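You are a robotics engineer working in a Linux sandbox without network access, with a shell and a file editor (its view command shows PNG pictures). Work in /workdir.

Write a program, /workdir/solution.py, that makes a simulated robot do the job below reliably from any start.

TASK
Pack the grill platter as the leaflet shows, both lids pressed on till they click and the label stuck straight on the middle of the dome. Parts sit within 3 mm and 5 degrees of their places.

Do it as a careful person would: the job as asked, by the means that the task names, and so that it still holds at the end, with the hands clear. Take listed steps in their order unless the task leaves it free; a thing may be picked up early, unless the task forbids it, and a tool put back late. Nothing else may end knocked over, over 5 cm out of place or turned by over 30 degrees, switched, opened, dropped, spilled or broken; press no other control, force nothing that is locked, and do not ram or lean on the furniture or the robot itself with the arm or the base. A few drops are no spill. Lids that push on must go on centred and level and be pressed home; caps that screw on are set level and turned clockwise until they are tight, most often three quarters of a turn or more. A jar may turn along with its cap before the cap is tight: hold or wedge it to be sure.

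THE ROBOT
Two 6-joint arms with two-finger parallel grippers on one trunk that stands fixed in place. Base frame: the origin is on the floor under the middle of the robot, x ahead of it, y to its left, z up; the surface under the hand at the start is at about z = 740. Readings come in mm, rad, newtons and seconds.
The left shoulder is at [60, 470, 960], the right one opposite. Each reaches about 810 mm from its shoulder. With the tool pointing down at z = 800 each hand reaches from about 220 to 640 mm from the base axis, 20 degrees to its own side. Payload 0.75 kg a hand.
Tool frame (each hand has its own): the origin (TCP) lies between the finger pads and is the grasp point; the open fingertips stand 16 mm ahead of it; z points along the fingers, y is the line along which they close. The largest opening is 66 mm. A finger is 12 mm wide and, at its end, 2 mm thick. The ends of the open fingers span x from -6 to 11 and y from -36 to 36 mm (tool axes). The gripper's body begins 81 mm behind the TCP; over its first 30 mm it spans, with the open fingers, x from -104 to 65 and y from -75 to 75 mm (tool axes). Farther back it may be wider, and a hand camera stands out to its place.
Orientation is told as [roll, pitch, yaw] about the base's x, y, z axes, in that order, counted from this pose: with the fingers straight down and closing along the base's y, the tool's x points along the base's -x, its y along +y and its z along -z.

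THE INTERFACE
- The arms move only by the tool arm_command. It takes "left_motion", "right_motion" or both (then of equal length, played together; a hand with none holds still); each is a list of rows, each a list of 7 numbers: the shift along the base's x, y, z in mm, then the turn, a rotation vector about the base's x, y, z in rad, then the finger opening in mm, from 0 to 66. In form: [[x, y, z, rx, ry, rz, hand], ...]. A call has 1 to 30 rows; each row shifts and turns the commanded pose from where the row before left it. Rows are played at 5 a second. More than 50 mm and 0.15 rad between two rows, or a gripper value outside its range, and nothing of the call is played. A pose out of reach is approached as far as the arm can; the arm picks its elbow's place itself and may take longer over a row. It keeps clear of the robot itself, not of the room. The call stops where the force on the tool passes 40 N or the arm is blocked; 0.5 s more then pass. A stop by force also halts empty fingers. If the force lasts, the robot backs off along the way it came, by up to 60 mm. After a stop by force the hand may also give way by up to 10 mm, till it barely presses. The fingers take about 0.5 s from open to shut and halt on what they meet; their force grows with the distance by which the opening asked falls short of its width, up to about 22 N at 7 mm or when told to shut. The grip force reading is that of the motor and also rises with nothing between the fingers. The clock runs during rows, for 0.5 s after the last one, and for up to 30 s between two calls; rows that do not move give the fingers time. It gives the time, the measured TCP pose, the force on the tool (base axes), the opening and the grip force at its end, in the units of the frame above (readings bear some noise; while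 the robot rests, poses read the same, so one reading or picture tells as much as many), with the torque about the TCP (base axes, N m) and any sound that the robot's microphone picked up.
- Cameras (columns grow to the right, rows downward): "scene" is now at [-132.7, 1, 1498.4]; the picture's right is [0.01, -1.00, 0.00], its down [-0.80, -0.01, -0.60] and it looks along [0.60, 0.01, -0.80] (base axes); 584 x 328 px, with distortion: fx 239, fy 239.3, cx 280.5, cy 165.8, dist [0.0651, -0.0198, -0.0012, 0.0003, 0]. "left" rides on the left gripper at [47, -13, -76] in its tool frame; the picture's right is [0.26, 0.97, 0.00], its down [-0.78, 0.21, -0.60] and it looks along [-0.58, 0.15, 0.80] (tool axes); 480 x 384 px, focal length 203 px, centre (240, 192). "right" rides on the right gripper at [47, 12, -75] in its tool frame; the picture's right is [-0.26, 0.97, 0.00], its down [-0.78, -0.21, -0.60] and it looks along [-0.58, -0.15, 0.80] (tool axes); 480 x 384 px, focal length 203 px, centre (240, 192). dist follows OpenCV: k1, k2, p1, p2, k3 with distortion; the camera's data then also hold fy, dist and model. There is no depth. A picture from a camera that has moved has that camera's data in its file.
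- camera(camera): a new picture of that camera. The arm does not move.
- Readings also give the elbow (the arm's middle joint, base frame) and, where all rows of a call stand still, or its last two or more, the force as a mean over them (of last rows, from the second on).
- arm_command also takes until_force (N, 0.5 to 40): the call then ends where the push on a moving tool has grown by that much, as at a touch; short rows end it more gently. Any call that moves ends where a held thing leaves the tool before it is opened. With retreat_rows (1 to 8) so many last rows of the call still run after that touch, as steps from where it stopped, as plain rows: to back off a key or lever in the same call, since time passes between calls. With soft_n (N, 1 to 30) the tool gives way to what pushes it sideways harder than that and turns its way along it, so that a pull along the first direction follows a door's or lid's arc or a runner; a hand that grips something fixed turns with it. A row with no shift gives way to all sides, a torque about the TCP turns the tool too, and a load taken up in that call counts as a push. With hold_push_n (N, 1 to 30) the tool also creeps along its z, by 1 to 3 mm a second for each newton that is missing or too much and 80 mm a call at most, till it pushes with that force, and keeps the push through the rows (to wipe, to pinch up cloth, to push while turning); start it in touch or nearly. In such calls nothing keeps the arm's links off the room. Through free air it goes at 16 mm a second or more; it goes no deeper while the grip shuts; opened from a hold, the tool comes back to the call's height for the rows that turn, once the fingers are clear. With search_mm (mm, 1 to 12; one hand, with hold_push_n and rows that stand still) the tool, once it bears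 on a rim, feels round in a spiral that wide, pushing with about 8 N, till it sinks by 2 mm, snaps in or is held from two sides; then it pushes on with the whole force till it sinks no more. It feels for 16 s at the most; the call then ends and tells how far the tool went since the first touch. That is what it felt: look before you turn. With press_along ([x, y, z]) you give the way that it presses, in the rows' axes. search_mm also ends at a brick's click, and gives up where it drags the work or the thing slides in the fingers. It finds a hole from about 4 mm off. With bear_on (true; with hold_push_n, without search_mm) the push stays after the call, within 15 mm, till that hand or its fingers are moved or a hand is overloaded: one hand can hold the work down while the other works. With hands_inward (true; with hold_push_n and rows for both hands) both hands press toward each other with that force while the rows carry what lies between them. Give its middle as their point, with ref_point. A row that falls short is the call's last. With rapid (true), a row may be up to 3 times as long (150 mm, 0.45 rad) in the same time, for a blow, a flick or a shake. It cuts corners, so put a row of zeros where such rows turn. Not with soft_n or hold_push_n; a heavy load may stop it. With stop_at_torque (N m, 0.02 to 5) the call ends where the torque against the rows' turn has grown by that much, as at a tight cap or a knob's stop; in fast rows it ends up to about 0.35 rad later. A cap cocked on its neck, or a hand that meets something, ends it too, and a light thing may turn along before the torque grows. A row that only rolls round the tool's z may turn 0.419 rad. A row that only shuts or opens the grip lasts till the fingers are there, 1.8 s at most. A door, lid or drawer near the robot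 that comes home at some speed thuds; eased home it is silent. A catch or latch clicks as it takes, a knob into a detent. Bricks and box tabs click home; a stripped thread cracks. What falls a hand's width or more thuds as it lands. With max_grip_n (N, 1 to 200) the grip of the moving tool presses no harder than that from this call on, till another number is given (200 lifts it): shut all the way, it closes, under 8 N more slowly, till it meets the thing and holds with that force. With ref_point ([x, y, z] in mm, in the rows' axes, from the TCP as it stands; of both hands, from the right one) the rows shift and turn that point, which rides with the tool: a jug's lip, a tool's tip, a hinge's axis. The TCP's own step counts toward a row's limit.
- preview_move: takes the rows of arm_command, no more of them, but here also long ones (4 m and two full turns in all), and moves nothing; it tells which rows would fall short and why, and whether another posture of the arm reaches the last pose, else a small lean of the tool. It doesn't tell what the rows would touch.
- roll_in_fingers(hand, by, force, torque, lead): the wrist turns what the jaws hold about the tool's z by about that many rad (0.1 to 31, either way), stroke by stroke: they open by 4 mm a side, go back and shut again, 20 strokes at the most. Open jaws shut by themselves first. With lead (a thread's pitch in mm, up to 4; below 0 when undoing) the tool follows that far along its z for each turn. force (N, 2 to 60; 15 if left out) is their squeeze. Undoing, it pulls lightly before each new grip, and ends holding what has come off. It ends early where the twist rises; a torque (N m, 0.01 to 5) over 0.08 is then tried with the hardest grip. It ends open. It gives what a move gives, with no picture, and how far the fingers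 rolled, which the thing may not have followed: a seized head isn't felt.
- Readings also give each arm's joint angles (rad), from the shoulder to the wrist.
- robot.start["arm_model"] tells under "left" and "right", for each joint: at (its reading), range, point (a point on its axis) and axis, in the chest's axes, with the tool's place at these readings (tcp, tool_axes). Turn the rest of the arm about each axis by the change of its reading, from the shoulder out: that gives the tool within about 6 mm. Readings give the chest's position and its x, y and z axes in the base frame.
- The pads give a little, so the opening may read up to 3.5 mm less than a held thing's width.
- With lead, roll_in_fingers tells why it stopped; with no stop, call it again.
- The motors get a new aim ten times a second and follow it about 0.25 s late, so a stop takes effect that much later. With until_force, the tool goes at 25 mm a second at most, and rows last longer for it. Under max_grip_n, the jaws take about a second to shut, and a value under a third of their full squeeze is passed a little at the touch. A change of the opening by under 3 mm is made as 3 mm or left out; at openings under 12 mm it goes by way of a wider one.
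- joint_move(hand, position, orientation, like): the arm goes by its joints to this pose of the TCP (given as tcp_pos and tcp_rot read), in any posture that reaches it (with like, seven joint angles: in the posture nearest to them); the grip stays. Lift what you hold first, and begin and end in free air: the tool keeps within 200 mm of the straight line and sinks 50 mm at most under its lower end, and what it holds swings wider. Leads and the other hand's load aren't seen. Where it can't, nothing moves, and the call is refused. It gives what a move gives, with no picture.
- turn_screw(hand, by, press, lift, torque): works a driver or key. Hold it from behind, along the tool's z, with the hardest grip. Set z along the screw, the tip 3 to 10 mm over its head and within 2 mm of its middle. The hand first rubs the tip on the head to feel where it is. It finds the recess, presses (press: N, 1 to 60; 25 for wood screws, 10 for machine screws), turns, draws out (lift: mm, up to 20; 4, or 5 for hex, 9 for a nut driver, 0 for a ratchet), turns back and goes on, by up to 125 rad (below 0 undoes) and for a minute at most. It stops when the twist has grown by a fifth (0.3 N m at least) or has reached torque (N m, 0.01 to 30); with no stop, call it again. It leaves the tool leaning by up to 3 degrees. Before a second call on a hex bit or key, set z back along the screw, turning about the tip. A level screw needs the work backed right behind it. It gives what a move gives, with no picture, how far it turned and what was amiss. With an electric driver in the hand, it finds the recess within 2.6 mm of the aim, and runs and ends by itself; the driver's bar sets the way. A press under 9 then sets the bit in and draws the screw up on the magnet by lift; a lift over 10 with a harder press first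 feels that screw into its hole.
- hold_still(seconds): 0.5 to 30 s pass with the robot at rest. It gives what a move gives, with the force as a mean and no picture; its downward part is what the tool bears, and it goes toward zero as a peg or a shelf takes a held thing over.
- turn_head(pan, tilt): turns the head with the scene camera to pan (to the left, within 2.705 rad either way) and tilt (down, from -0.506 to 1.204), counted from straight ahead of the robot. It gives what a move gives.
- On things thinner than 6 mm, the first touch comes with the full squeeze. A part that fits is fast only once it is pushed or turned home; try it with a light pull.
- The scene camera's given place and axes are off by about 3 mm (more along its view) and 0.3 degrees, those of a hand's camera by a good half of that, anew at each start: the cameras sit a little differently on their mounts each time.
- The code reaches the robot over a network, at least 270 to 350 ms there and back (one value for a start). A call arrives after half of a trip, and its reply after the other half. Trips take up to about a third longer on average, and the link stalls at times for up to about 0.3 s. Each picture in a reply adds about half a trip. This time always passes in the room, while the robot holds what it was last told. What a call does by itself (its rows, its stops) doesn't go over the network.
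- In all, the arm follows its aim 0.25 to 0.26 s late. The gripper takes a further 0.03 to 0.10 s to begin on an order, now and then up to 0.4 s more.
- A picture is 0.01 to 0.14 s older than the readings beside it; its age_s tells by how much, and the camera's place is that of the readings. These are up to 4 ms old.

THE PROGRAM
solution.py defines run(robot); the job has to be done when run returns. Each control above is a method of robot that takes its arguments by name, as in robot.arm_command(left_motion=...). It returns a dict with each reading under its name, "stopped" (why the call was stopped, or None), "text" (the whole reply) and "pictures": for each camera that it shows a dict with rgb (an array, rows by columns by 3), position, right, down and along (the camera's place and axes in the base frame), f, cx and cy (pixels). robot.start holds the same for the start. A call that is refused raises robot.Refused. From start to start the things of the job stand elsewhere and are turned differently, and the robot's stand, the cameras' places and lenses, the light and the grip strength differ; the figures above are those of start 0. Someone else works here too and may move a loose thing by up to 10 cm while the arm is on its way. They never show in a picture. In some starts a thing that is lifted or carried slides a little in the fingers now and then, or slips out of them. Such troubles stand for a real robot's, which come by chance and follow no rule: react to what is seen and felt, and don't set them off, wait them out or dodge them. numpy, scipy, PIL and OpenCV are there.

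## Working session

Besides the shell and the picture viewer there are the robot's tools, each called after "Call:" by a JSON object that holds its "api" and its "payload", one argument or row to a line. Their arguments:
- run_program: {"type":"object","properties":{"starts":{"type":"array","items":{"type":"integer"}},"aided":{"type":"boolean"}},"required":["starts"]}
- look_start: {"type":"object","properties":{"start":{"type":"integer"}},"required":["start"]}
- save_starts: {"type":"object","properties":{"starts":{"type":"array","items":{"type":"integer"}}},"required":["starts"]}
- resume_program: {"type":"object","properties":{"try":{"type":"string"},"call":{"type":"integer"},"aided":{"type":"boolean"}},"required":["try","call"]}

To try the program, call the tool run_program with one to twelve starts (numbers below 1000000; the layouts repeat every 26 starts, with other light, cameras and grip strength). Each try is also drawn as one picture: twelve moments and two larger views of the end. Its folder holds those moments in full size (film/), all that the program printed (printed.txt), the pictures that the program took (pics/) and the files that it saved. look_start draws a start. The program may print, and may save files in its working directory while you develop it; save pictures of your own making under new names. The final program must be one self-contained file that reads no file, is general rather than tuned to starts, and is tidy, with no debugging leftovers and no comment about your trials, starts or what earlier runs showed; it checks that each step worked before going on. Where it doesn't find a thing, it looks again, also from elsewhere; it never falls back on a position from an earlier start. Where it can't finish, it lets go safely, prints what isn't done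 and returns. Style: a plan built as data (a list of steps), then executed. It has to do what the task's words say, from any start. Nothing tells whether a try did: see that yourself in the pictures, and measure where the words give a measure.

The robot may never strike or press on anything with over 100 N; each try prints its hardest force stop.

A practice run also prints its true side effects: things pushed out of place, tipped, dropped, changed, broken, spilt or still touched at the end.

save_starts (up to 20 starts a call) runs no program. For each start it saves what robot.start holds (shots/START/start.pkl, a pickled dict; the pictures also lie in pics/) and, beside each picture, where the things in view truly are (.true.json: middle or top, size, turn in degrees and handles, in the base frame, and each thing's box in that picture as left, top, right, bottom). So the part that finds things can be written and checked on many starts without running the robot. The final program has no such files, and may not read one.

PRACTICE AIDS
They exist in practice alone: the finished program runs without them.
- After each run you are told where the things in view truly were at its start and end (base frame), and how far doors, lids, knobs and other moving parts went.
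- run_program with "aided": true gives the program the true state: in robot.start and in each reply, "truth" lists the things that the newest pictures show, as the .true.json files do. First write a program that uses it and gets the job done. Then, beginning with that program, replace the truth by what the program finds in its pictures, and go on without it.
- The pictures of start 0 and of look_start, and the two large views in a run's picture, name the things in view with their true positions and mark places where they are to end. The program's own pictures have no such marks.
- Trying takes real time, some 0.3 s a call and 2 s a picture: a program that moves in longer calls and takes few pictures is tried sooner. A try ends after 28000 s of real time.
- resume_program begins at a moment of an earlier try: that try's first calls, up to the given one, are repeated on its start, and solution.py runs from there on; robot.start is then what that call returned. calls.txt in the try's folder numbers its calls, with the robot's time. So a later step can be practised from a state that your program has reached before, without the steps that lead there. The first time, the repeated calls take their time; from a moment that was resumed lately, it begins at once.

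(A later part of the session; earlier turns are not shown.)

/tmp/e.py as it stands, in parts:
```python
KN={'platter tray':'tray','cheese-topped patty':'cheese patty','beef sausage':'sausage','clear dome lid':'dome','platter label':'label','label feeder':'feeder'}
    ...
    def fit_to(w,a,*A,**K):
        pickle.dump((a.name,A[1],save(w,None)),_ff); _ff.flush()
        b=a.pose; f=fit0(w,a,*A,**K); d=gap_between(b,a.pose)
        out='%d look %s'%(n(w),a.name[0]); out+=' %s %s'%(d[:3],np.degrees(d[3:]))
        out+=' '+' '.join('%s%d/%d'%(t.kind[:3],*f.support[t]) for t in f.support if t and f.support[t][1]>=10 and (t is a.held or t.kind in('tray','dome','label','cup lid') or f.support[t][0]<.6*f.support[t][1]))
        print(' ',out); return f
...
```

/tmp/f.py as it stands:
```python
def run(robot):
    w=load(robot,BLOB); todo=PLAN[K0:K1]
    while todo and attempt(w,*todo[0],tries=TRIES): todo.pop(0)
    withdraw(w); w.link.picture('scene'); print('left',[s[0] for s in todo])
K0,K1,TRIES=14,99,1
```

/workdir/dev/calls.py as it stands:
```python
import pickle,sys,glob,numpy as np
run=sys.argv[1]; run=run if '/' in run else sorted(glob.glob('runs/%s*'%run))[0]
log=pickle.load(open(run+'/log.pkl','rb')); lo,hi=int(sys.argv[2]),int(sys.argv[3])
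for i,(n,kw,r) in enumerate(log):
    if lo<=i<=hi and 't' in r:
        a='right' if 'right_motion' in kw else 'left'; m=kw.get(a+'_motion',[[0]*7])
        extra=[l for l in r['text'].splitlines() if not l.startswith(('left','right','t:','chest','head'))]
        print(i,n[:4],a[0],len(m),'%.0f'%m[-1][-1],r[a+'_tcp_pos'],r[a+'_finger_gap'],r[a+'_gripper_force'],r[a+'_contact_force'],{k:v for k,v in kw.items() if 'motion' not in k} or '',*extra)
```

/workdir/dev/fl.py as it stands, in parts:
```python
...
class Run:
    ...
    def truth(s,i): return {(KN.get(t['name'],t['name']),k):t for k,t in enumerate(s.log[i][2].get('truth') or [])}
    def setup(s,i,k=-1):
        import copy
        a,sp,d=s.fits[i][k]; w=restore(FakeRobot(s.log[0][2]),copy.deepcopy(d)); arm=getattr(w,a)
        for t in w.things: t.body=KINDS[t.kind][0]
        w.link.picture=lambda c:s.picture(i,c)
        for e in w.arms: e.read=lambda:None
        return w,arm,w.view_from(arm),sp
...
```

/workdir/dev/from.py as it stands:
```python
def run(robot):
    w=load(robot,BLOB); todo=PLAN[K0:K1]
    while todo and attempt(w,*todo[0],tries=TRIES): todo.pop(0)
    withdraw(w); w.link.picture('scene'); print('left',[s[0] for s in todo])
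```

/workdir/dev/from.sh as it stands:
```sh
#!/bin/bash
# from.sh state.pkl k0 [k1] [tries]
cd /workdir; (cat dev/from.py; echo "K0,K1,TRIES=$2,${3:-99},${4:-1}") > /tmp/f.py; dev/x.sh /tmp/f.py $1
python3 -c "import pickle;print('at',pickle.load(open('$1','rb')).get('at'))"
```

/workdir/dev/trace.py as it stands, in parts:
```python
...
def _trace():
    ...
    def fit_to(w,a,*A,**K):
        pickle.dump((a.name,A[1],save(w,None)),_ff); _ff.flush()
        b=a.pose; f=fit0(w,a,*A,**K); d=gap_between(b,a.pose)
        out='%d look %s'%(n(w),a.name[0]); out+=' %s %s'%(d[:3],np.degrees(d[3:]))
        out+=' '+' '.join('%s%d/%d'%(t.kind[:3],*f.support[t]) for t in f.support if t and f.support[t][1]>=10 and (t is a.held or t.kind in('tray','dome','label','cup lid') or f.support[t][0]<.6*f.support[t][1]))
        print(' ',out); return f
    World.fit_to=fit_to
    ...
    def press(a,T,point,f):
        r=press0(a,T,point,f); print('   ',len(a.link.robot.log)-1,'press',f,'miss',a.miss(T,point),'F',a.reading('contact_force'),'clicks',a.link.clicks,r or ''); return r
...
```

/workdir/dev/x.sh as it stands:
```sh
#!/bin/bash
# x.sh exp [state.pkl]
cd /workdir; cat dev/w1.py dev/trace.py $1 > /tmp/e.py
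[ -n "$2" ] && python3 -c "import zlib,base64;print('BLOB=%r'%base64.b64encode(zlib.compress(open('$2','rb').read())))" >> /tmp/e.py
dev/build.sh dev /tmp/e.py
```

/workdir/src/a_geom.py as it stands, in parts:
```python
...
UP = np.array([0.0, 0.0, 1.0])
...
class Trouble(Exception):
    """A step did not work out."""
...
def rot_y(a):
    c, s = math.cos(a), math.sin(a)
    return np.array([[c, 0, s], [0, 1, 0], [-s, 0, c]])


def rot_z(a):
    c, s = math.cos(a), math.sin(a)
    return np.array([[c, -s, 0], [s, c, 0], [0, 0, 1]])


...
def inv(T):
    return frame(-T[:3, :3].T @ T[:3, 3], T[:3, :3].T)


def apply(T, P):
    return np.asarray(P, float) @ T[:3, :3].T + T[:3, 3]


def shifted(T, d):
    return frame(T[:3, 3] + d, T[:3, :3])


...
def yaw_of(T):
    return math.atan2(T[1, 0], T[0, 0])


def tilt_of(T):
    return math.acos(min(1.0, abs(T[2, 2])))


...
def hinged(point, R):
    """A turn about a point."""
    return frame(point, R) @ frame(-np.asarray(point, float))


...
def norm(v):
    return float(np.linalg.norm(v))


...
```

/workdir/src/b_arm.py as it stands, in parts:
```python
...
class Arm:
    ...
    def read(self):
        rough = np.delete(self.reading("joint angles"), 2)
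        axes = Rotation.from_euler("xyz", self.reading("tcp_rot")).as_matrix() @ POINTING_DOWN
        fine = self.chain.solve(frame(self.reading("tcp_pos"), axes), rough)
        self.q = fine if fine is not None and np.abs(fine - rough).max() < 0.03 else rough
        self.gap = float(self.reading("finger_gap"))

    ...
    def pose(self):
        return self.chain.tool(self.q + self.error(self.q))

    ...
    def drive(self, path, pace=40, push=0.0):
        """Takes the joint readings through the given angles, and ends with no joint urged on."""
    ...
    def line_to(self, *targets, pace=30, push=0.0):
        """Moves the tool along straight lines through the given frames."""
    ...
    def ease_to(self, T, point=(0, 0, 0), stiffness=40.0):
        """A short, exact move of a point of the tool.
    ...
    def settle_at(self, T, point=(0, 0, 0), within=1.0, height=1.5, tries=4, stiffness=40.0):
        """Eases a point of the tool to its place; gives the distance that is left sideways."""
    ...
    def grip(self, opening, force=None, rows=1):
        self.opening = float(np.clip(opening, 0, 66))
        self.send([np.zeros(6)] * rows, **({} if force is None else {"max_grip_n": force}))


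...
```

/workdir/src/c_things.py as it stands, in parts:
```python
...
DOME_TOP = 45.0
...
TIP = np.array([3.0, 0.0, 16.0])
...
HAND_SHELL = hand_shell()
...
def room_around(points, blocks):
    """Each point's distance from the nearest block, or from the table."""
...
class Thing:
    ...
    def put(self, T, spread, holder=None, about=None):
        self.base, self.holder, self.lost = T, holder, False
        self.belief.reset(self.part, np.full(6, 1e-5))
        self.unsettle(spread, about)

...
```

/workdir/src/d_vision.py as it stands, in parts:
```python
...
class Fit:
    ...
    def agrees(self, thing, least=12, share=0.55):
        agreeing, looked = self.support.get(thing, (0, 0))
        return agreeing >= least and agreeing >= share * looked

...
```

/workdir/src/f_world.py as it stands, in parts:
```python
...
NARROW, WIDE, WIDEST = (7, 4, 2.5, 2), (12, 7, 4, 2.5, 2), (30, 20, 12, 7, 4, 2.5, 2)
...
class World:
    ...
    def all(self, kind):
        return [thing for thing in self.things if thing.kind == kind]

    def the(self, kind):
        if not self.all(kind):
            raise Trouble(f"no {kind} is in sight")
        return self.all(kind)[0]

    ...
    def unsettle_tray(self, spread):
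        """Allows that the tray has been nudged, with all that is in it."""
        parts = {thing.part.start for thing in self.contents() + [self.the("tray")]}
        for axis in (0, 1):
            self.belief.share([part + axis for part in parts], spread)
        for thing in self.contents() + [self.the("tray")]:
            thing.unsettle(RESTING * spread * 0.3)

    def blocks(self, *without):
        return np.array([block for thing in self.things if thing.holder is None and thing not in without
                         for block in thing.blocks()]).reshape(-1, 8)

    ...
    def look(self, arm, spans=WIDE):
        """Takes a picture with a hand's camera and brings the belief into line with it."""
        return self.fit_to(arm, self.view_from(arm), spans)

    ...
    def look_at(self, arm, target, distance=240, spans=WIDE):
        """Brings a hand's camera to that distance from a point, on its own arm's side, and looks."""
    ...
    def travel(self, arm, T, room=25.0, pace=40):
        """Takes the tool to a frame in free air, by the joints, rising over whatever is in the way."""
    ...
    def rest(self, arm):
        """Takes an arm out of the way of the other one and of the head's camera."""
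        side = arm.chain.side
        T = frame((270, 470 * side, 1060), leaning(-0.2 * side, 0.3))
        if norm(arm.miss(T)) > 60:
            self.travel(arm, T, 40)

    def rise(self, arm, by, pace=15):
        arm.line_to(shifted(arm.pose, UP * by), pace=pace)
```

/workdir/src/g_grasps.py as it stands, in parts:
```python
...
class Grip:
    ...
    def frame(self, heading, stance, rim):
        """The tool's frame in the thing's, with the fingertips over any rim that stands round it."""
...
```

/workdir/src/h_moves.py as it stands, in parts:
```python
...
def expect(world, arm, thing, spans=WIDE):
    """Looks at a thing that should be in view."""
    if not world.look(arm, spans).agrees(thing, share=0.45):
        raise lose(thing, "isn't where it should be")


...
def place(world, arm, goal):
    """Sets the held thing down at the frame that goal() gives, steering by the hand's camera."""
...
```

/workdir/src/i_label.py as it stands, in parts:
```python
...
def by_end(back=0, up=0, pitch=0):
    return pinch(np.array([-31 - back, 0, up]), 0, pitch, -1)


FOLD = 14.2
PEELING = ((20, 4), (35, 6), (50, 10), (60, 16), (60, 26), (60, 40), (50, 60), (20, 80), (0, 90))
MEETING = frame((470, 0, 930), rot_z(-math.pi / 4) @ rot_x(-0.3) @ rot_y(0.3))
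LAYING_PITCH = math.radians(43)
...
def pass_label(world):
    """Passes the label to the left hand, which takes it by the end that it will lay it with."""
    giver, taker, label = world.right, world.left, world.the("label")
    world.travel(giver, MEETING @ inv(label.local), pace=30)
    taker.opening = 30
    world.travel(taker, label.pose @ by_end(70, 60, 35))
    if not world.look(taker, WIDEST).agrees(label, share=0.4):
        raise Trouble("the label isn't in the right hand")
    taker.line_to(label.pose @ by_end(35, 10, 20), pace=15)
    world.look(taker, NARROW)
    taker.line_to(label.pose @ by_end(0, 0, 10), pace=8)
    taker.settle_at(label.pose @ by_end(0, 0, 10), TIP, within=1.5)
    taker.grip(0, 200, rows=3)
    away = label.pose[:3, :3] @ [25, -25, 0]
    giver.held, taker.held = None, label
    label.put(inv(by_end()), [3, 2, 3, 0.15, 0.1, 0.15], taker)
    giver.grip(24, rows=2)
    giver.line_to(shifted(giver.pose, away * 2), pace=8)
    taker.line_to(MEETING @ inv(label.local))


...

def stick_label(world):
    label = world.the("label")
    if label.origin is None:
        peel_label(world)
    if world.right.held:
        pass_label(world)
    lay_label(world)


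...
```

View /workdir/pics/m.png

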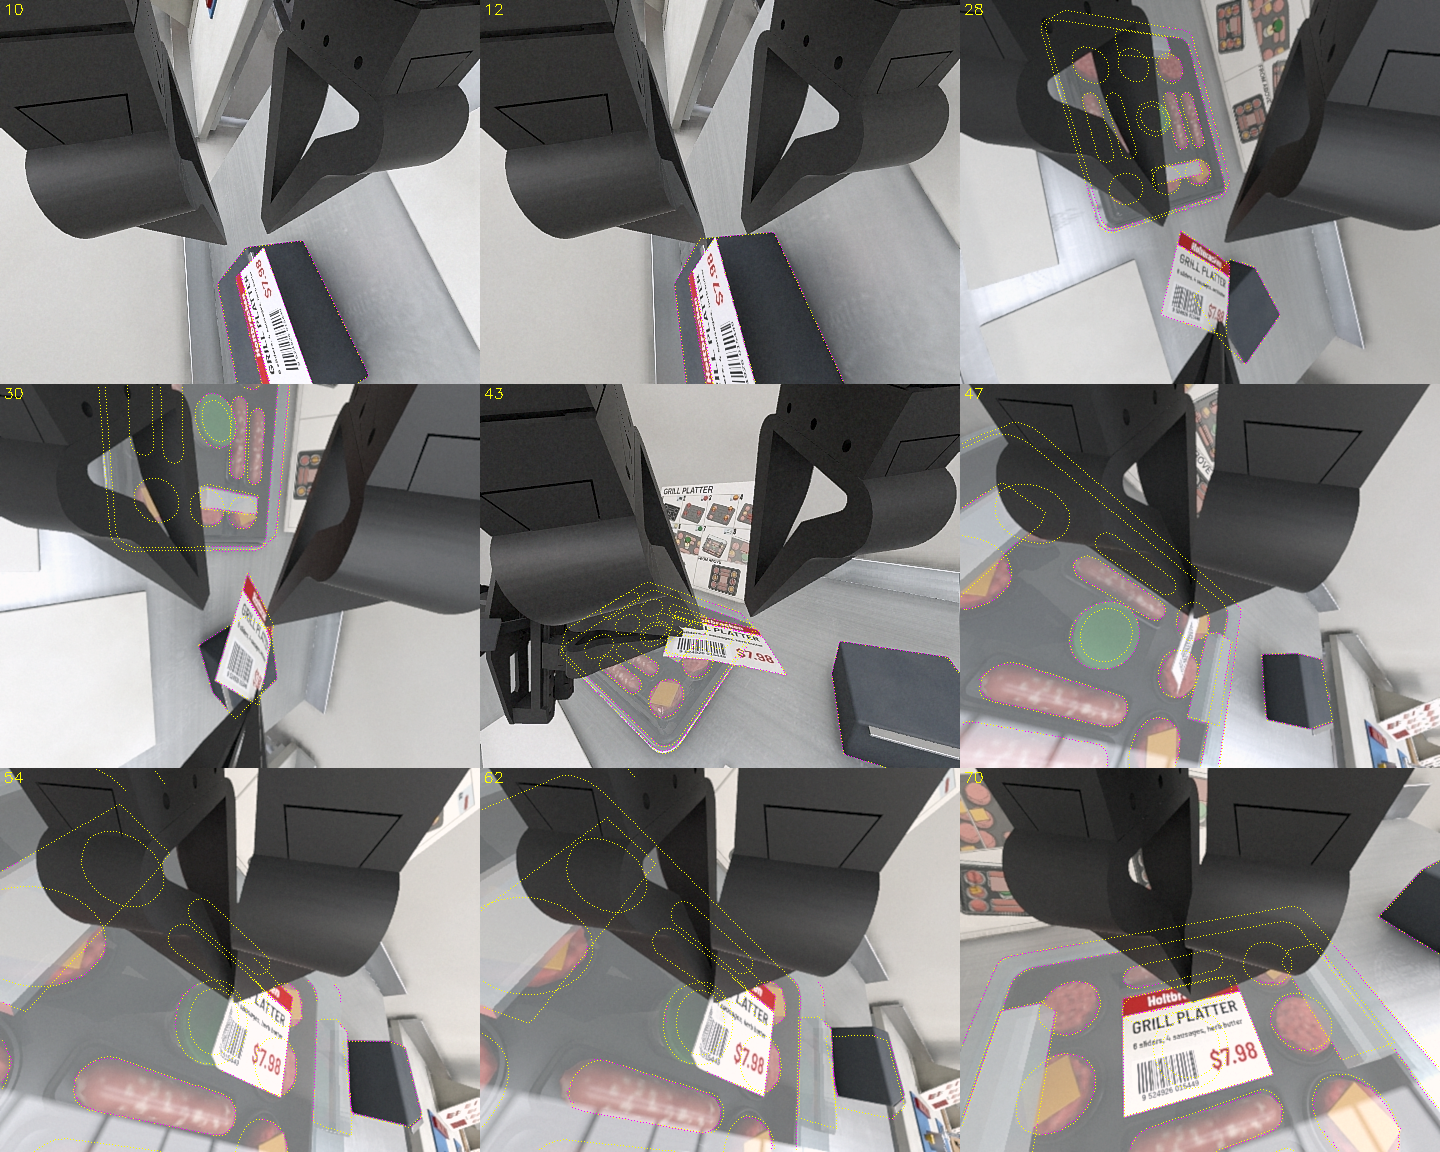

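```bash
cd /workdir; python3 dev/calls.py 033 46 68 | cut -c1-150; cut -c1-230 runs/029_start11/printed.txt | head -12; python3 - <<'E'
exec(open('dev/fl.py').read()); R=Run('033')
for i in (43,47,54,56,62):
    t={k[0]:v for k,v in R.truth(i).items()}; print(i,t['label'])
    w,arm,v,sp=R.setup(i); w.fit_to(arm,v,sp); D=w.the('dome').pose@frame(UP*45); l=w.the('label')
    print('  tip',apply(inv(D)@w.left.pose,TIP),'label in dome',(inv(D)@l.pose)[:3,3],'%.1f'%np.degrees(yaw_of(inv(D)@l.pose)),'tip in label',apply(inv(l.pose)@w.left.pose,TIP),'pitch %.1f'%np.degrees(math.asin(-w.left.pose[2,2])),'hand room',room_around(apply(w.left.pose,HAND_SHELL),w.blocks(l)).min(), 'tray',w.the('tray').place)
E
```

```text
46 arm_ l 12 0 [523.9, 234.1, 899.5] 0.3 21.9 [0.8, -0.9, 0.2] 
48 arm_ l 7 0 [521.4, 236.6, 875.5] 0.3 21.7 [-4.4, 1.6, -1.0] 
49 arm_ l 15 0 [524.3, 255.8, 833.2] 0.3 21.7 [1.0, 1.7, -0.3] 
50 arm_ l 7 0 [524.1, 255.0, 832.5] 0.3 22.2 [-0.7, -0.7, 0.0] 
51 arm_ l 6 0 [522.2, 255.1, 829.6] 0.3 21.7 [-0.6, 0.4, -0.7] 
52 arm_ l 6 0 [519.5, 254.9, 829.6] 0.3 21.5 [0.3, 0.0, 0.0] 
53 arm_ l 6 0 [519.6, 254.9, 829.2] 0.3 22.5 [0.0, 0.4, 0.3] 
55 arm_ l 6 0 [517.8, 256.6, 828.9] 0.3 21.9 [1.6, -1.7, -0.7] 
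57 arm_ l 6 0 [516.0, 258.6, 828.8] 0.3 22.1 [-1.0, 0.0, -0.1] 
59 arm_ l 6 0 [514.9, 259.7, 828.1] 0.3 21.7 [-1.7, 0.7, 0.5] 
61 arm_ l 6 0 [513.1, 260.1, 827.8] 0.3 22.1 [-2.4, 0.7, 1.0] 
63 arm_ l 5 0 [513.6, 259.7, 827.6] 0.3 22.3 [-3.2, 0.9, 2.0] 
64 arm_ l 5 0 [513.4, 259.8, 826.0] 0.3 21.6 [-0.7, 0.9, 5.7] 
65 arm_ l 5 0 [513.5, 260.1, 825.5] 0.3 22.3 [-3.1, 3.4, 9.7] 
66 arm_ l 6 12 [511.5, 259.8, 823.0] 12.3 0.0 [1.5, 0.2, -0.1] 
67 arm_ l 16 12 [511.2, 292.7, 840.1] 12.2 0.0 [-0.2, 1.0, -2.3] 
68 arm_ l 10 12 [514.9, 292.2, 892.7] 12.2 0.0 [4.6, 0.4, 0.6] 
8 45 [ 32.2 -20.7  10.8] FR [ -3.0  -3.2  -0.5] FL [  0.0   1.4  -0.4] ([522.0, 36.0, 813.0], -89.0, 1, [804.0, 822.0]) [520.0, 38.0] 
11 press 0.5 [ 31.9 -19.3  11.7] FR [  0.2   0.3   0.2] FL [  0.1   0.1  -0.6] ([523.0, 36.0, 813.0], -90.0, 1, [804.0, 822.0]) [521.0, 38.0] 
14 press 2 [ 32.0 -19.7   9.1] FR [ -1.9   2.2   3.8] FL [  0.6   0.5  -1.1] ([523.0, 35.0, 812.0], -89.0, 0, [803.0, 820.0]) [521.0, 38.0] 
17 press 4 [ 32.1 -19.7   8.8] FR [ -1.2  -0.4   9.0] FL [  0.5  -0.9   0.5] ([523.0, 36.0, 812.0], -89.0, 0, [803.0, 820.0]) [521.0, 38.0] 
20 open [ 34.7 -22.4   4.8] FR [ -1.4  -1.8   4.0] FL [  0.1   0.1   0.0] ([522.0, 33.0, 808.0], -89.0, 0, [803.0, 812.0]) [520.0, 35.0] 
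23 back 5 [ 34.9 -24.8   4.7] FR [ -0.6  -1.7   3.3] FL [  0.5  -0.6  -0.1] ([520.0, 33.0, 808.0], -90.0, 0, [803.0, 812.0]) [518.0, 35.0] 
26 back 10 [ 32.7 -31.5   9.2] FR [ -0.9  -0.5   1.5] FL [ -0.8   1.0   0.1] ([520.0, 33.0, 806.0], -90.0, 0, [803.0, 810.0]) [518.0, 35.0] 
29 back 20 [ 34.5 -40.9   4.9] FR [ -2.0  -4.8   1.5] FL [  0.4   1.1   0.2] ([514.0, 32.0, 804.0], -90.0, 0, [803.0, 804.0]) [512.0, 34.0] 
32 back 35 [ 34.0 -55.8   5.2] FR [  0.3  -0.4   0.5] FL [  0.5  -0.2  -0.2] ([506.0, 31.0, 804.0], -90.0, 0, [803.0, 804.0]) [504.0, 34.0] 
43 {'name': 'platter label', 'centre': [463.0, -5.0, 925.0], 'size': [85.0, 70.0, 0.0], 'yaw': -54.0, 'tilt': 29, 'foot_top_z': [899.0, 952.0]}
  tip [197.1 -78.3 136.6] label in dome [220.4 -60.9 124.2] 35.7 tip in label [-31.6  -0.4  -0.4] pitch 16.1 hand room 95.01244533402433 tray [523.3 219.0 739.9]
47 {'name': 'platter label', 'centre': [526.0, 201.0, 865.0], 'size': [85.0, 70.0, 0.0], 'yaw': -89.0, 'tilt': 49, 'foot_top_z': [833.0, 897.0]}
  tip [ -5.9   2.0  86.4] label in dome [ 14.3   2.8  62.1] 1.3 tip in label [-31.6  -0.4  -0.4] pitch 43.4 hand room 83.17552709235865 tray [523.3 221.3 739.9]
54 {'name': 'platter label', 'centre': [522.0, 212.0, 815.0], 'size': [85.0, 70.0, 0.0], 'yaw': -89.0, 'tilt': 6, 'foot_top_z': [803.0, 826.0]}
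  tip [-26.9  -0.1  16.6] label in dome [  2.3   3.0   3.1] 0.4 tip in label [-30.1  -2.8  11.5] pitch 43.2 hand room 28.275029570816173 tray [522.6 221.3 739.9]
56 {'name': 'platter label', 'centre': [520.0, 214.0, 815.0], 'size': [85.0, 70.0, 0.0], 'yaw': -90.0, 'tilt': 6, 'foot_top_z': [803.0, 826.0]}
  tip [-28.1  -0.5  17.0] label in dome [  1.8   2.5   3.1] 0.1 tip in label [-30.8  -2.7  11.8] pitch 43.4 hand room 29.20967886191886 tray [522.2 221.5 739.9]
62 {'name': 'platter label', 'centre': [513.0, 217.0, 814.0], 'size': [85.0, 70.0, 0.0], 'yaw': -91.0, 'tilt': 3, 'foot_top_z': [803.0, 825.0]}
  tip [-32.3  -0.9  17.1] label in dome [ -0.5   2.0   3.2] 0.7 tip in label [-32.7  -2.1  11.9] pitch 44.0 hand room 30.38247885183764 tray [521.5 221.4 739.9]
```

```bash
cd /workdir; python3 - <<'E'
s=open('src/i_label.py').read()
a=s.index('    away = label.pose[:3, :3]'); b=s.index('def stick_label')
s=s[:a]+'''    away = label.pose[:3, :3] @ [50, -50, 0]
    pinched = inv(grasp_of(inv(taker.pose) @ label.pose))
    giver.held, taker.held = None, label
    label.put(pinched, [3, 2, 3, 0.15, 0.1, 0.15], taker)
    giver.grip(24, rows=2)
    giver.line_to(shifted(giver.pose, away), pace=8)
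    taker.line_to(MEETING @ inv(pinched))
    if not world.look_at(giver, label.place, 170, WIDEST).agrees(label, share=0.4):
        raise Trouble("the label isn't in the left hand")
    seen = inv(grasp_of(label.local))
    slid = np.linalg.norm(apply(seen, label.body) - apply(pinched, label.body), axis=1).max() > 5
    label.put(seen if slid else pinched, [1, 1, 1, 0.1, 0.02, 0.1], taker)


def lay_label(world):
    """Lets the label's free end down on the dome, slides it to the middle, and presses its fold on."""
    arm, label, dome = world.left, world.the("label"), world.the("dome")
    grasp, mend = grasp_of(label.local), np.eye(4)

    def goal():
        return dome.pose @ frame(UP * DOME_TOP)

    def tool_at(height):
        """The tool's frame with the fold so high over the dome, and the label's far edge kept in its place."""
        free = 42.5 + FOLD
        ahead = free - math.sqrt(free ** 2 - min(height, 42) ** 2)
        return goal() @ mend @ frame((ahead, 0, height)) @ hinged((-FOLD, 0, 0), rot_y(LAYING_PITCH)) @ grasp

    def lies_off(height):
        """Looks how the label's far end lies; gives how far it is off, and the mend that would set that right."""
        arm.settle_at(tool_at(height), middle, within=0.8, height=2, stiffness=80)
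        world.unsettle_tray(1.0)
        label.put(goal() @ hinged((42.5, 0, 0), rot_y(height / 70)), [4, 4, 0.2, 0.005, 0.08, 0.06],
                  about=apply(goal(), (42.5, 0, 0)))
        if not world.look(arm).agrees(label, share=0.4):
            raise Trouble("the label doesn't lie on the dome")
        seen = inv(goal()) @ label.pose
        off = planar(apply(seen, (42.5, 0, 0)), yaw_of(seen)) @ frame((-42.5, 0, 0))
        lag = inv(goal()) @ arm.pose @ inv(tool_at(height)) @ goal()
        lag = planar(apply(lag, (0, 0, 0)), yaw_of(lag))
        return max(norm(off[:2, 3]), abs(yaw_of(off)) * 45), inv(off) @ lag @ mend

    middle = apply(inv(tool_at(5)), goal()[:3, 3])
    world.rest(world.right)
    world.travel(arm, tool_at(75), pace=30)
    world.unsettle_tray(2.0)
    expect(world, arm, world.the("tray"))
    arm.settle_at(tool_at(50), middle, within=1.5, height=3, stiffness=80)
    label.flat_from = FOLD
    for last in (False, False, False, True):
        arm.line_to(*[tool_at(height) for height in (42, 34, 26, 18)], pace=8)
        for _ in range(3):
            off, mend = lies_off(18)
            if off < 1.2:
                break
        for height in (18, 13, 9):
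            arm.settle_at(tool_at(height), middle, within=0.8, height=2, stiffness=80)
        off, mended = lies_off(5)
        if off < 1.8 or last:
            break
        arm.line_to(*[tool_at(height) for height in (18, 26, 34, 42, 54)], pace=8)
        mend = mended
    T = arm.pose
    for force in (0.5, 2, 4):
        arm.press(shifted(T, -5 * UP), apply(inv(grasp), (-FOLD, 0, 0)), force)
    T = shifted(arm.pose, 4 * UP)
    arm.drive([arm.q])
    arm.held, arm.opening, label.flat_from = None, 12, -math.inf
    label.put(goal(), [2, 2, 0.3, 0.005, 0.005, 0.03])
    arm.ease_to(T, TIP)
    back = shifted(T, goal()[:3, :3] @ [-16, 0, 1])
    arm.line_to(back, back @ frame((0, 0, -25)), pace=5)
    world.rise(arm, 50)


'''+s[b:]
s=s.replace('''FOLD = 14.2
''','''def planar(point, yaw):
    return frame((point[0], point[1], 0), rot_z(yaw))


def grasp_of(local):
    """The left tool's frame in the label's, had the label no droop."""
    return planar(apply(inv(local), TIP), yaw_of(inv(local) @ inv(by_end()))) @ by_end(-31)


FOLD = 14.2
''')
open('src/i_label.py','w').write(s)
s=open('dev/trace.py').read()
s=s.replace("        print(' ',out); return f","        l=w.all('label')\n        if l and l[0].origin is not None and l[0].holder is None:\n            o=inv(w.the('dome').pose)@l[0].pose; t={KN.get(t['name']):t for t in w.link.robot.truth or []}\n            out+=' LABEL %s %.1f tilt %.0f'%(apply(o,(42.5,0,0))[:2]-42.5*rot_z(yaw_of(o))[:2,0],np.degrees(yaw_of(o)),np.degrees(tilt_of(o)))+' '.join(str([t[k]['centre'],t[k]['yaw'],t[k]['foot_top_z'][1]]) for k in('label','dome') if k in t)\n        print(' ',out); return f")
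open('dev/trace.py','w').write(s)
E
dev/from.sh runs/033_start0/state_pass_label.pkl 14
```

```text
2105 solution.py
at 24
```

Call:
{"api": "resume_program", "payload": {
  "try": "runs/033_start0",
  "call": 461,
  "aided": true
}}

```text
start 0: the program ran to its end; ended at 1321 s after 93 calls; force stops 0; side effects: none; picture: runs/034_start0/film.png
truly, at the start (base frame, mm): platter tray middle [523.0, 217.0, 753.0], turned -88.0 degrees; plain patty middle [299.0, -54.0, 757.0], turned -88.0 degrees; cheese-topped patty middle [389.0, -51.0, 758.0], turned -88.0 degrees; plain patty middle [302.0, -139.0, 757.0], turned -88.0 degrees; cheese-topped patty middle [392.0, -136.0, 758.0], turned -88.0 degrees; plain patty middle [305.0, -224.0, 757.0], turned -88.0 degrees; cheese-topped patty middle [394.0, -221.0, 758.0], turned -88.0 degrees; beef sausage middle [282.0, 247.0, 759.0], turned -94.0 degrees; beef sausage middle [273.0, 107.0, 759.0], turned -94.0 degrees; beef sausage middle [331.0, 244.0, 759.0], turned -94.0 degrees; beef sausage middle [323.0, 104.0, 759.0], turned -94.0 degrees; butter cup middle [517.0, -30.0, 756.0], turned -73.0 degrees; platter label middle [540.0, -171.0, 815.0], turned -73.0 degrees; cup lid middle [606.0, -3.0, 745.0], turned -76.0 degrees; clear dome lid middle [491.0, 563.0, 771.0], turned 1.0 degrees; sausage board middle [302.0, 176.0, 744.0], turned -94.0 degrees
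truly, at the end (base frame, mm): platter tray middle [522.0, 217.0, 753.0], turned -89.0 degrees; plain patty middle [589.0, 322.0, 753.0], turned 91.0 degrees; cheese-topped patty middle [520.0, 323.0, 754.0], turned -88.0 degrees; plain patty middle [450.0, 318.0, 753.0], turned 91.0 degrees; cheese-topped patty middle [592.0, 115.0, 754.0], turned -86.0 degrees; plain patty middle [524.0, 115.0, 753.0], turned 91.0 degrees; cheese-topped patty middle [452.0, 113.0, 754.0], turned 92.0 degrees; beef sausage middle [609.0, 218.0, 755.0], turned -89.0 degrees; beef sausage middle [435.0, 215.0, 755.0], turned -89.0 degrees; beef sausage middle [470.0, 217.0, 755.0], turned -89.0 degrees; platter label middle [521.0, 217.0, 803.0], turned -89.0 degrees; cup lid middle [522.0, 218.0, 774.0], turned -105.0 degrees; clear dome lid middle [522.0, 217.0, 789.0], turned -89.0 degrees; sausage board middle [302.0, 176.0, 744.0], turned -94.0 degrees
left []
```

```bash
cd /workdir; cut -c1-260 runs/034_start0/trace.txt | head -70
```

```text
1 STEP 14 stick the label on t 1091.8
1 PASS_LABEL t 1091.8
  5 look l [ -0.3   0.2  -0.8] [ -0.0   0.2   0.1] tra101/103 lab117/122 che8/14 dom139/149
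  7 look l [ -1.4  -0.1  -1.0] [ -0.0   0.3  -0.1] tra70/70 lab100/106 cup34/35 dom84/112
    9 ease [  3.0   2.0   0.0] -> [  3.5   1.9   1.8] 1.2deg
    10 ease [  3.5   1.9   0.0] -> [  3.3   1.5   0.6] 1.3deg
    11 ease [  3.3   1.5   2.0] -> [  2.2   2.0  -0.6] 1.0deg
    12 ease [  2.2   2.0   0.0] -> [  2.1   2.3  -0.7] 1.0deg
  20 look r [ -0.6  -0.1   0.0] [ -0.1   0.0   0.0] tra52/82 lab107/116 dom76/126
20 LAY_LABEL t 1142.1
  24 look l [ -1.0   0.3  -0.4] [  0.1   0.2  -0.0] tra20/21 cup70/71 dom112/167
    25 ease [ -3.1   1.6 -23.5] -> [  0.2  -0.0   0.9] 0.7deg
    27 ease [ -2.2   0.9   0.0] -> [ -1.3   0.8  -1.1] 0.2deg
    28 ease [ -1.3   0.8   0.0] -> [ -1.6   0.7  -0.1] 0.3deg
    29 ease [ -1.6   0.7   0.0] -> [  0.2   0.2   0.4] 0.7deg
  30 look l [ -0.2   0.2   0.6] [  0.2  -0.1  -0.1] tra22/22 lab55/56 che21/39 sau25/71 cup26/26 dom80/143 LABEL [  2.7  -0.7] 0.2 tilt 15[[520.0, 209.0, 822.0], -89.0, 842.0] [[521.0, 217.0, 789.0], -89.0, 820.0]
    31 ease [  0.5   2.8   0.0] -> [ -2.1  -1.4  -0.9] 0.8deg
    32 ease [ -2.1  -1.4  -2.5] -> [ -0.3   1.0  -0.9] 0.3deg
    33 ease [ -0.3   1.0   0.0] -> [ -0.5   0.9  -0.1] 0.4deg
    34 ease [ -0.5   0.9   0.0] -> [ -0.8   1.0  -0.1] 0.4deg
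  35 look l [  0.1   0.1   0.1] [  0.0  -0.1   0.0] tra22/22 lab54/55 che18/37 sau38/68 cup26/26 dom84/144 LABEL [  0.8   0.9] 0.1 tilt 15[[521.0, 212.0, 822.0], -89.0, 841.0] [[521.0, 217.0, 789.0], -89.0, 820.0]
    36 ease [ -0.9   0.9   0.0] -> [ -0.7   2.1  -0.1] 0.5deg
    37 ease [ -0.7   2.1   0.0] -> [ -0.8   0.7   0.5] 0.6deg
    38 ease [ -0.8   0.7   0.0] -> [ -0.6   0.8  -0.9] 0.7deg
    39 ease [ -0.6   0.8   0.0] -> [ -0.9   0.6  -0.9] 0.9deg
  40 look l [ -0.1  -0.1   0.2] [  0.0  -0.0  -0.0] tra22/23 lab54/55 che21/37 sau35/66 cup24/25 dom84/147 LABEL [  0.2   1.1] -0.5 tilt 15[[521.0, 212.0, 823.0], -90.0, 842.0] [[521.0, 217.0, 789.0], -89.0, 820.0]
    41 ease [ -1.0   0.4  -2.9] -> [ -1.4   1.1  -1.5] 0.6deg
    42 ease [ -1.4   1.1   0.0] -> [ -1.2   0.8  -0.1] 0.6deg
    43 ease [ -1.2   0.8   0.0] -> [ -0.1   0.9  -0.6] 0.8deg
    44 ease [ -0.1   0.9  -2.2] -> [ -2.5   0.7  -2.2] 0.6deg
    45 ease [ -2.5   2.1  -7.2] -> [ -0.8   0.8   0.2] 0.1deg
    46 ease [ -0.8   0.8   0.0] -> [ -0.8   0.8  -0.7] 0.2deg
    47 ease [ -0.8   0.8   0.0] -> [ -0.9   0.7   0.1] 0.2deg
    48 ease [ -0.9   0.7   0.0] -> [ -0.6   0.5   0.1] 0.4deg
    49 ease [ -0.6   1.3  -4.4] -> [ -0.4   0.3  -0.8] 0.3deg
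    50 ease [ -0.4   0.8  -4.8] -> [ -0.7   0.2  -0.2] 0.6deg
  51 look l [ -0.5   0.2   0.0] [  0.0   0.2   0.1] lab64/65 che18/34 sau13/62 cup14/15 dom99/156 LABEL [  1.4   1.1] 0.3 tilt 4[[521.0, 213.0, 815.0], -89.0, 827.0] [[521.0, 217.0, 789.0], -89.0, 820.0]
    52 press 0.5 miss [ -0.7  -0.3  -4.6] F [ -0.1   0.2   1.7] clicks 0 
    53 press 2 miss [ -0.4  -0.3  -1.4] F [ -6.3   0.2   4.7] clicks 0 
    54 press 4 miss [ -0.6  -0.3  -1.1] F [ -1.2   1.8   8.8] clicks 0 
    56 ease [ -0.0   0.3   3.8] -> [  0.1  -0.0   3.2] 0.2deg
58 STEP 15 smooth the label t 1229.6
  60 look l [  0.3  -0.7   0.2] [ -0.2  -0.1   0.2] tra59/67 lab151/155 dom161/315 LABEL [ -0.0   0.5] -0.2 tilt 0[[521.0, 217.0, 804.0], -89.0, 804.0] [[521.0, 218.0, 789.0], -89.0, 820.0]
  62 look l [ -1.2   0.7  -0.2] [  0.0   0.3  -0.1] tra22/23 lab167/167 che38/69 dom139/217 LABEL [  0.1   0.5] -0.1 tilt 0[[521.0, 217.0, 804.0], -89.0, 804.0] [[521.0, 218.0, 789.0], -89.0, 820.0]
    64 press 4 miss [  0.1  -0.4   1.2] F [  2.7  -0.4  11.4] clicks 0 
    67 press 4 miss [  2.0   1.1   1.0] F [  2.9  -2.1  13.7] clicks 0 
    70 press 4 miss [  1.5  -2.6   1.1] F [  3.6  -1.3  14.8] clicks 0 
    73 press 4 miss [  2.3  -1.7   1.2] F [ -8.5   4.7   9.7] clicks 0 
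    76 press 4 miss [  1.9  -0.1   1.2] F [ -1.4   0.8  11.8] clicks 0 
    79 press 4 miss [  0.6   0.1   1.1] F [  0.4  -2.0  15.4] clicks 0 
    82 press 4 miss [  1.3  -0.7   1.1] F [  0.1  -0.9  16.0] clicks 0 
    85 press 4 miss [  0.7  -1.4   1.0] F [ -0.9   0.9   8.9] clicks 0 
    88 press 4 miss [  1.5  -0.8   1.2] F [ -2.9   1.5   9.9] clicks 0 
```

```bash
cd /workdir; ls; ls src dev; wc -l src/*; cat dev/build.sh dev/x.sh dev/from.sh; cat src/a_geom.py
```

```text
__pycache__
dev
pics
runs
shots
solution.py
src
start0
t_layouts.py
dev:
build.sh
calls.py
cams0.pkl
crop.py
e1.py
e2.py
e3.py
e4.py
e5.py
ed.py
exp1.py
exp10.py
exp11.py
exp12.py
exp13.py
exp14.py
exp15.py
exp2.py
exp3.py
exp4.py
exp5.py
exp6.py
exp7.py
exp8.py
exp9.py
fit.py
fl.py
from.py
from.sh
hand.pkl
kin.py
lab.py
masks.pkl
mont.py
none.py
off.py
pic.py
rec.py
rp.py
t.py
t10.py
t11.py
t12.py
t13.py
t14.py
t15.py
t16.py
t17.py
t18.py
t19.py
t2.py
t20.py
t21.py
t22.py
t23.py
t24.py
t25.py
t26.py
t27.py
t28.py
t29.py
t3.py
t4.py
t5.py
t6.py
t7.py
t8.py
t9.py
trace.py
v1.py
views006.pkl
w0.py
w1.py
x.sh
x2.py
xlib.py

src:
a_geom.py
b_arm.py
c_things.py
d_vision.py
e_find.py
f_world.py
g_grasps.py
h_moves.py
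i_label.py
j_plan.py
  199 src/a_geom.py
  267 src/b_arm.py
  170 src/c_things.py
  283 src/d_vision.py
  139 src/e_find.py
  238 src/f_world.py
  190 src/g_grasps.py
  225 src/h_moves.py
  166 src/i_label.py
   95 src/j_plan.py
 1972 total
#!/bin/bash
# build.sh            final program
# build.sh dev [exp]  with the recorder (and an experiment's run)
cd /workdir
cat src/[a-z]_*.py > solution.py
if [ -n "$1" ]; then [ -n "$2" ] && cat $2 >> solution.py; cat dev/rec.py >> solution.py; fi
python3 -m py_compile solution.py && wc -l solution.py
#!/bin/bash
# x.sh exp [state.pkl]
cd /workdir; cat dev/w1.py dev/trace.py $1 > /tmp/e.py
[ -n "$2" ] && python3 -c "import zlib,base64;print('BLOB=%r'%base64.b64encode(zlib.compress(open('$2','rb').read())))" >> /tmp/e.py
dev/build.sh dev /tmp/e.py
#!/bin/bash
# from.sh state.pkl k0 [k1] [tries]
cd /workdir; (cat dev/from.py; echo "K0,K1,TRIES=$2,${3:-99},${4:-1}") > /tmp/f.py; dev/x.sh /tmp/f.py $1
python3 -c "import pickle;print('at',pickle.load(open('$1','rb')).get('at'))"
import itertools
import math

import cv2
import numpy as np
from scipy.spatial.transform import Rotation

TABLE = 740.0
UP = np.array([0.0, 0.0, 1.0])
POINTING_DOWN = np.diag([-1.0, 1.0, -1.0])


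class Trouble(Exception):
    """A step did not work out."""


# ---------------------------------------------------------------- geometry

def rot_x(a):
    c, s = math.cos(a), math.sin(a)
    return np.array([[1, 0, 0], [0, c, -s], [0, s, c]])


def rot_y(a):
    c, s = math.cos(a), math.sin(a)
    return np.array([[c, 0, s], [0, 1, 0], [-s, 0, c]])


def rot_z(a):
    c, s = math.cos(a), math.sin(a)
    return np.array([[c, -s, 0], [s, c, 0], [0, 0, 1]])


def exp_rot(w):
    return Rotation.from_rotvec(w).as_matrix()


def log_rot(R):
    return Rotation.from_matrix(R).as_rotvec()


def frame(p=(0, 0, 0), R=None):
    T = np.eye(4)
    T[:3, 3] = p
    if R is not None:
        T[:3, :3] = R
    return T


def inv(T):
    return frame(-T[:3, :3].T @ T[:3, 3], T[:3, :3].T)


def apply(T, P):
    return np.asarray(P, float) @ T[:3, :3].T + T[:3, 3]


def shifted(T, d):
    return frame(T[:3, 3] + d, T[:3, :3])


def nudged(T, d):
    """T shifted by d[:3] and turned about its own origin by d[3:]."""
    return frame(T[:3, 3] + d[:3], exp_rot(d[3:]) @ T[:3, :3])


def gap_between(A, B):
    """The shift and turn that take A to B."""
    return np.r_[B[:3, 3] - A[:3, 3], log_rot(B[:3, :3] @ A[:3, :3].T)]


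def yaw_of(T):
    return math.atan2(T[1, 0], T[0, 0])


def tilt_of(T):
    return math.acos(min(1.0, abs(T[2, 2])))


def level(T):
    return frame(T[:3, 3], rot_z(yaw_of(T)))


def bearing(start, end):
    return math.atan2(end[1] - start[1], end[0] - start[0])


def hinged(point, R):
    """A turn about a point."""
    return frame(point, R) @ frame(-np.asarray(point, float))


def wrap(a, period=2 * math.pi):
    return (a + period / 2) % period - period / 2


def norm(v):
    return float(np.linalg.norm(v))


def leaning(heading, tilt):
    """Tool axes: fingers down, leaning forward by tilt toward heading, the camera trailing."""
    return rot_z(heading) @ rot_y(-tilt) @ POINTING_DOWN


def outline(a, b, r, z, step=4.0):
    """Points and outward normals round a rectangle of half sides a, b and corner radius r."""
    points, normals = [], []
    corners = np.array([(1, 1), (-1, 1), (-1, -1), (1, -1), (1, 1)]) * [a - r, b - r]
    for k in range(4):
        n = int(r * math.pi / 2 / step) + 1
        for t in (np.arange(n) + 0.5) / n:
            d = np.array([math.cos((k + t) * math.pi / 2), math.sin((k + t) * math.pi / 2)])
            points.append(corners[k] + r * d)
            normals.append(d)
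        d = np.array([math.cos((k + 1) * math.pi / 2), math.sin((k + 1) * math.pi / 2)])
        n = int(norm(corners[k + 1] - corners[k]) / step)
        for t in (np.arange(n) + 0.5) / max(n, 1):
            points.append(corners[k] + (corners[k + 1] - corners[k]) * t + r * d)
            normals.append(d)
    return np.c_[points, np.full(len(points), z)], np.c_[normals, np.zeros(len(points))]


def beyond_outline(x, y, a, b, r):
    """How far points lie outside that rectangle."""
    u, v = np.abs(x) - a + r, np.abs(y) - b + r
    return np.hypot(np.maximum(u, 0), np.maximum(v, 0)) + np.minimum(np.maximum(u, v), 0) - r


def lathe(*profile):
    """Vertices of a round body given as (radius, height) pairs."""
    return np.vstack([outline(r, r, r, z, r / 8)[0] for r, z in profile])


def box(x0, x1, y0, y1, z0, z1):
    return np.array([(x, y, z) for x in (x0, x1) for y in (y0, y1) for z in (z0, z1)], float)


# ---------------------------------------------------------------- kinematics

class Chain:
    """One arm's links, measured from the robot's arm model."""

    def __init__(self, model, chest):
        point, at = np.array(model["point"]), model["at"]
        self.side = 1 if point[1][1] > 0 else -1
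        self.shoulder = point[1] + np.round(chest)
        upper = point[3] - point[1]
        self.upper = norm(upper)
        outward = rot_z(-self.side * at[0])[:, 0]
        self.crank = math.atan2(upper @ outward, upper[2]) - at[1]
        self.fore = norm(point[5] - point[3])
        self.hand = norm(np.array(model["tcp"]) - point[5])
        self.limits = np.delete(np.array(model["range"]), 2, 0)

    def links(self, q):
        """The tool's frame, and a point on each joint's axis with its direction."""
        s = self.side
        waist = rot_z(-s * q[0])
        elbow = self.shoulder + waist @ rot_y(q[1] + self.crank)[:, 2] * self.upper
        fore = waist @ rot_y(q[1] + q[2] - math.pi / 2)
        wrist = elbow + fore[:, 0] * self.fore
        rolled = fore @ rot_x(-s * q[3])
        hand = rolled @ rot_y(q[4])
        tool = frame(wrist + hand[:, 0] * self.hand, hand @ rot_x(-s * q[5]) @ rot_y(math.pi / 2))
        points = np.array([self.shoulder, self.shoulder, elbow, wrist, wrist, wrist])
        axes = np.array([-s * UP, waist[:, 1], waist[:, 1], -s * fore[:, 0], rolled[:, 1], -s * hand[:, 0]])
        return tool, points, axes

    def tool(self, q):
        return self.links(q)[0]

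    def jacobian(self, q, at):
        _, points, axes = self.links(q)
        return np.c_[np.cross(axes, at - points), axes].T

    def stretch(self, T):
        """How far the wrist is from the shoulder, as a share of the arm's length."""
        return norm(T[:3, 3] - T[:3, 2] * self.hand - self.shoulder) / (self.upper + self.fore)

    def solve(self, T, near=None):
        """Joint angles for a tool frame, or None; without near, those that roll the forearm least."""
        s, a, b = self.side, self.upper, self.fore
        w = T[:3, 3] - T[:3, 2] * self.hand - self.shoulder
        d = norm(w)
        if not 30 < d < a + b - 0.01:
            return None
        heading, rise = math.atan2(w[1], w[0]), math.asin(w[2] / d)
        q1 = math.pi / 2 - rise - math.acos((a * a + d * d - b * b) / (2 * a * d)) - self.crank
        dip = math.acos((b * b + d * d - a * a) / (2 * b * d)) - rise
        M = (rot_z(heading) @ rot_y(dip)).T @ T[:3, :3] @ rot_y(-math.pi / 2)
        both = [np.array([-s * heading, q1, dip + math.pi / 2 - q1,
                          -s * math.atan2(k * M[1, 0], -k * M[2, 0]),
                          k * math.acos(np.clip(M[0, 0], -1, 1)),
                          -s * math.atan2(k * M[0, 1], k * M[0, 2])]) for k in (1, -1)]
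        return min(both, key=lambda q: abs(q[3]) if near is None else np.abs(q - near).sum())

    def allows(self, q, margin=0.06):
        return q is not None and bool(np.all((q > self.limits[:, 0] + margin) & (q < self.limits[:, 1] - margin)))
```

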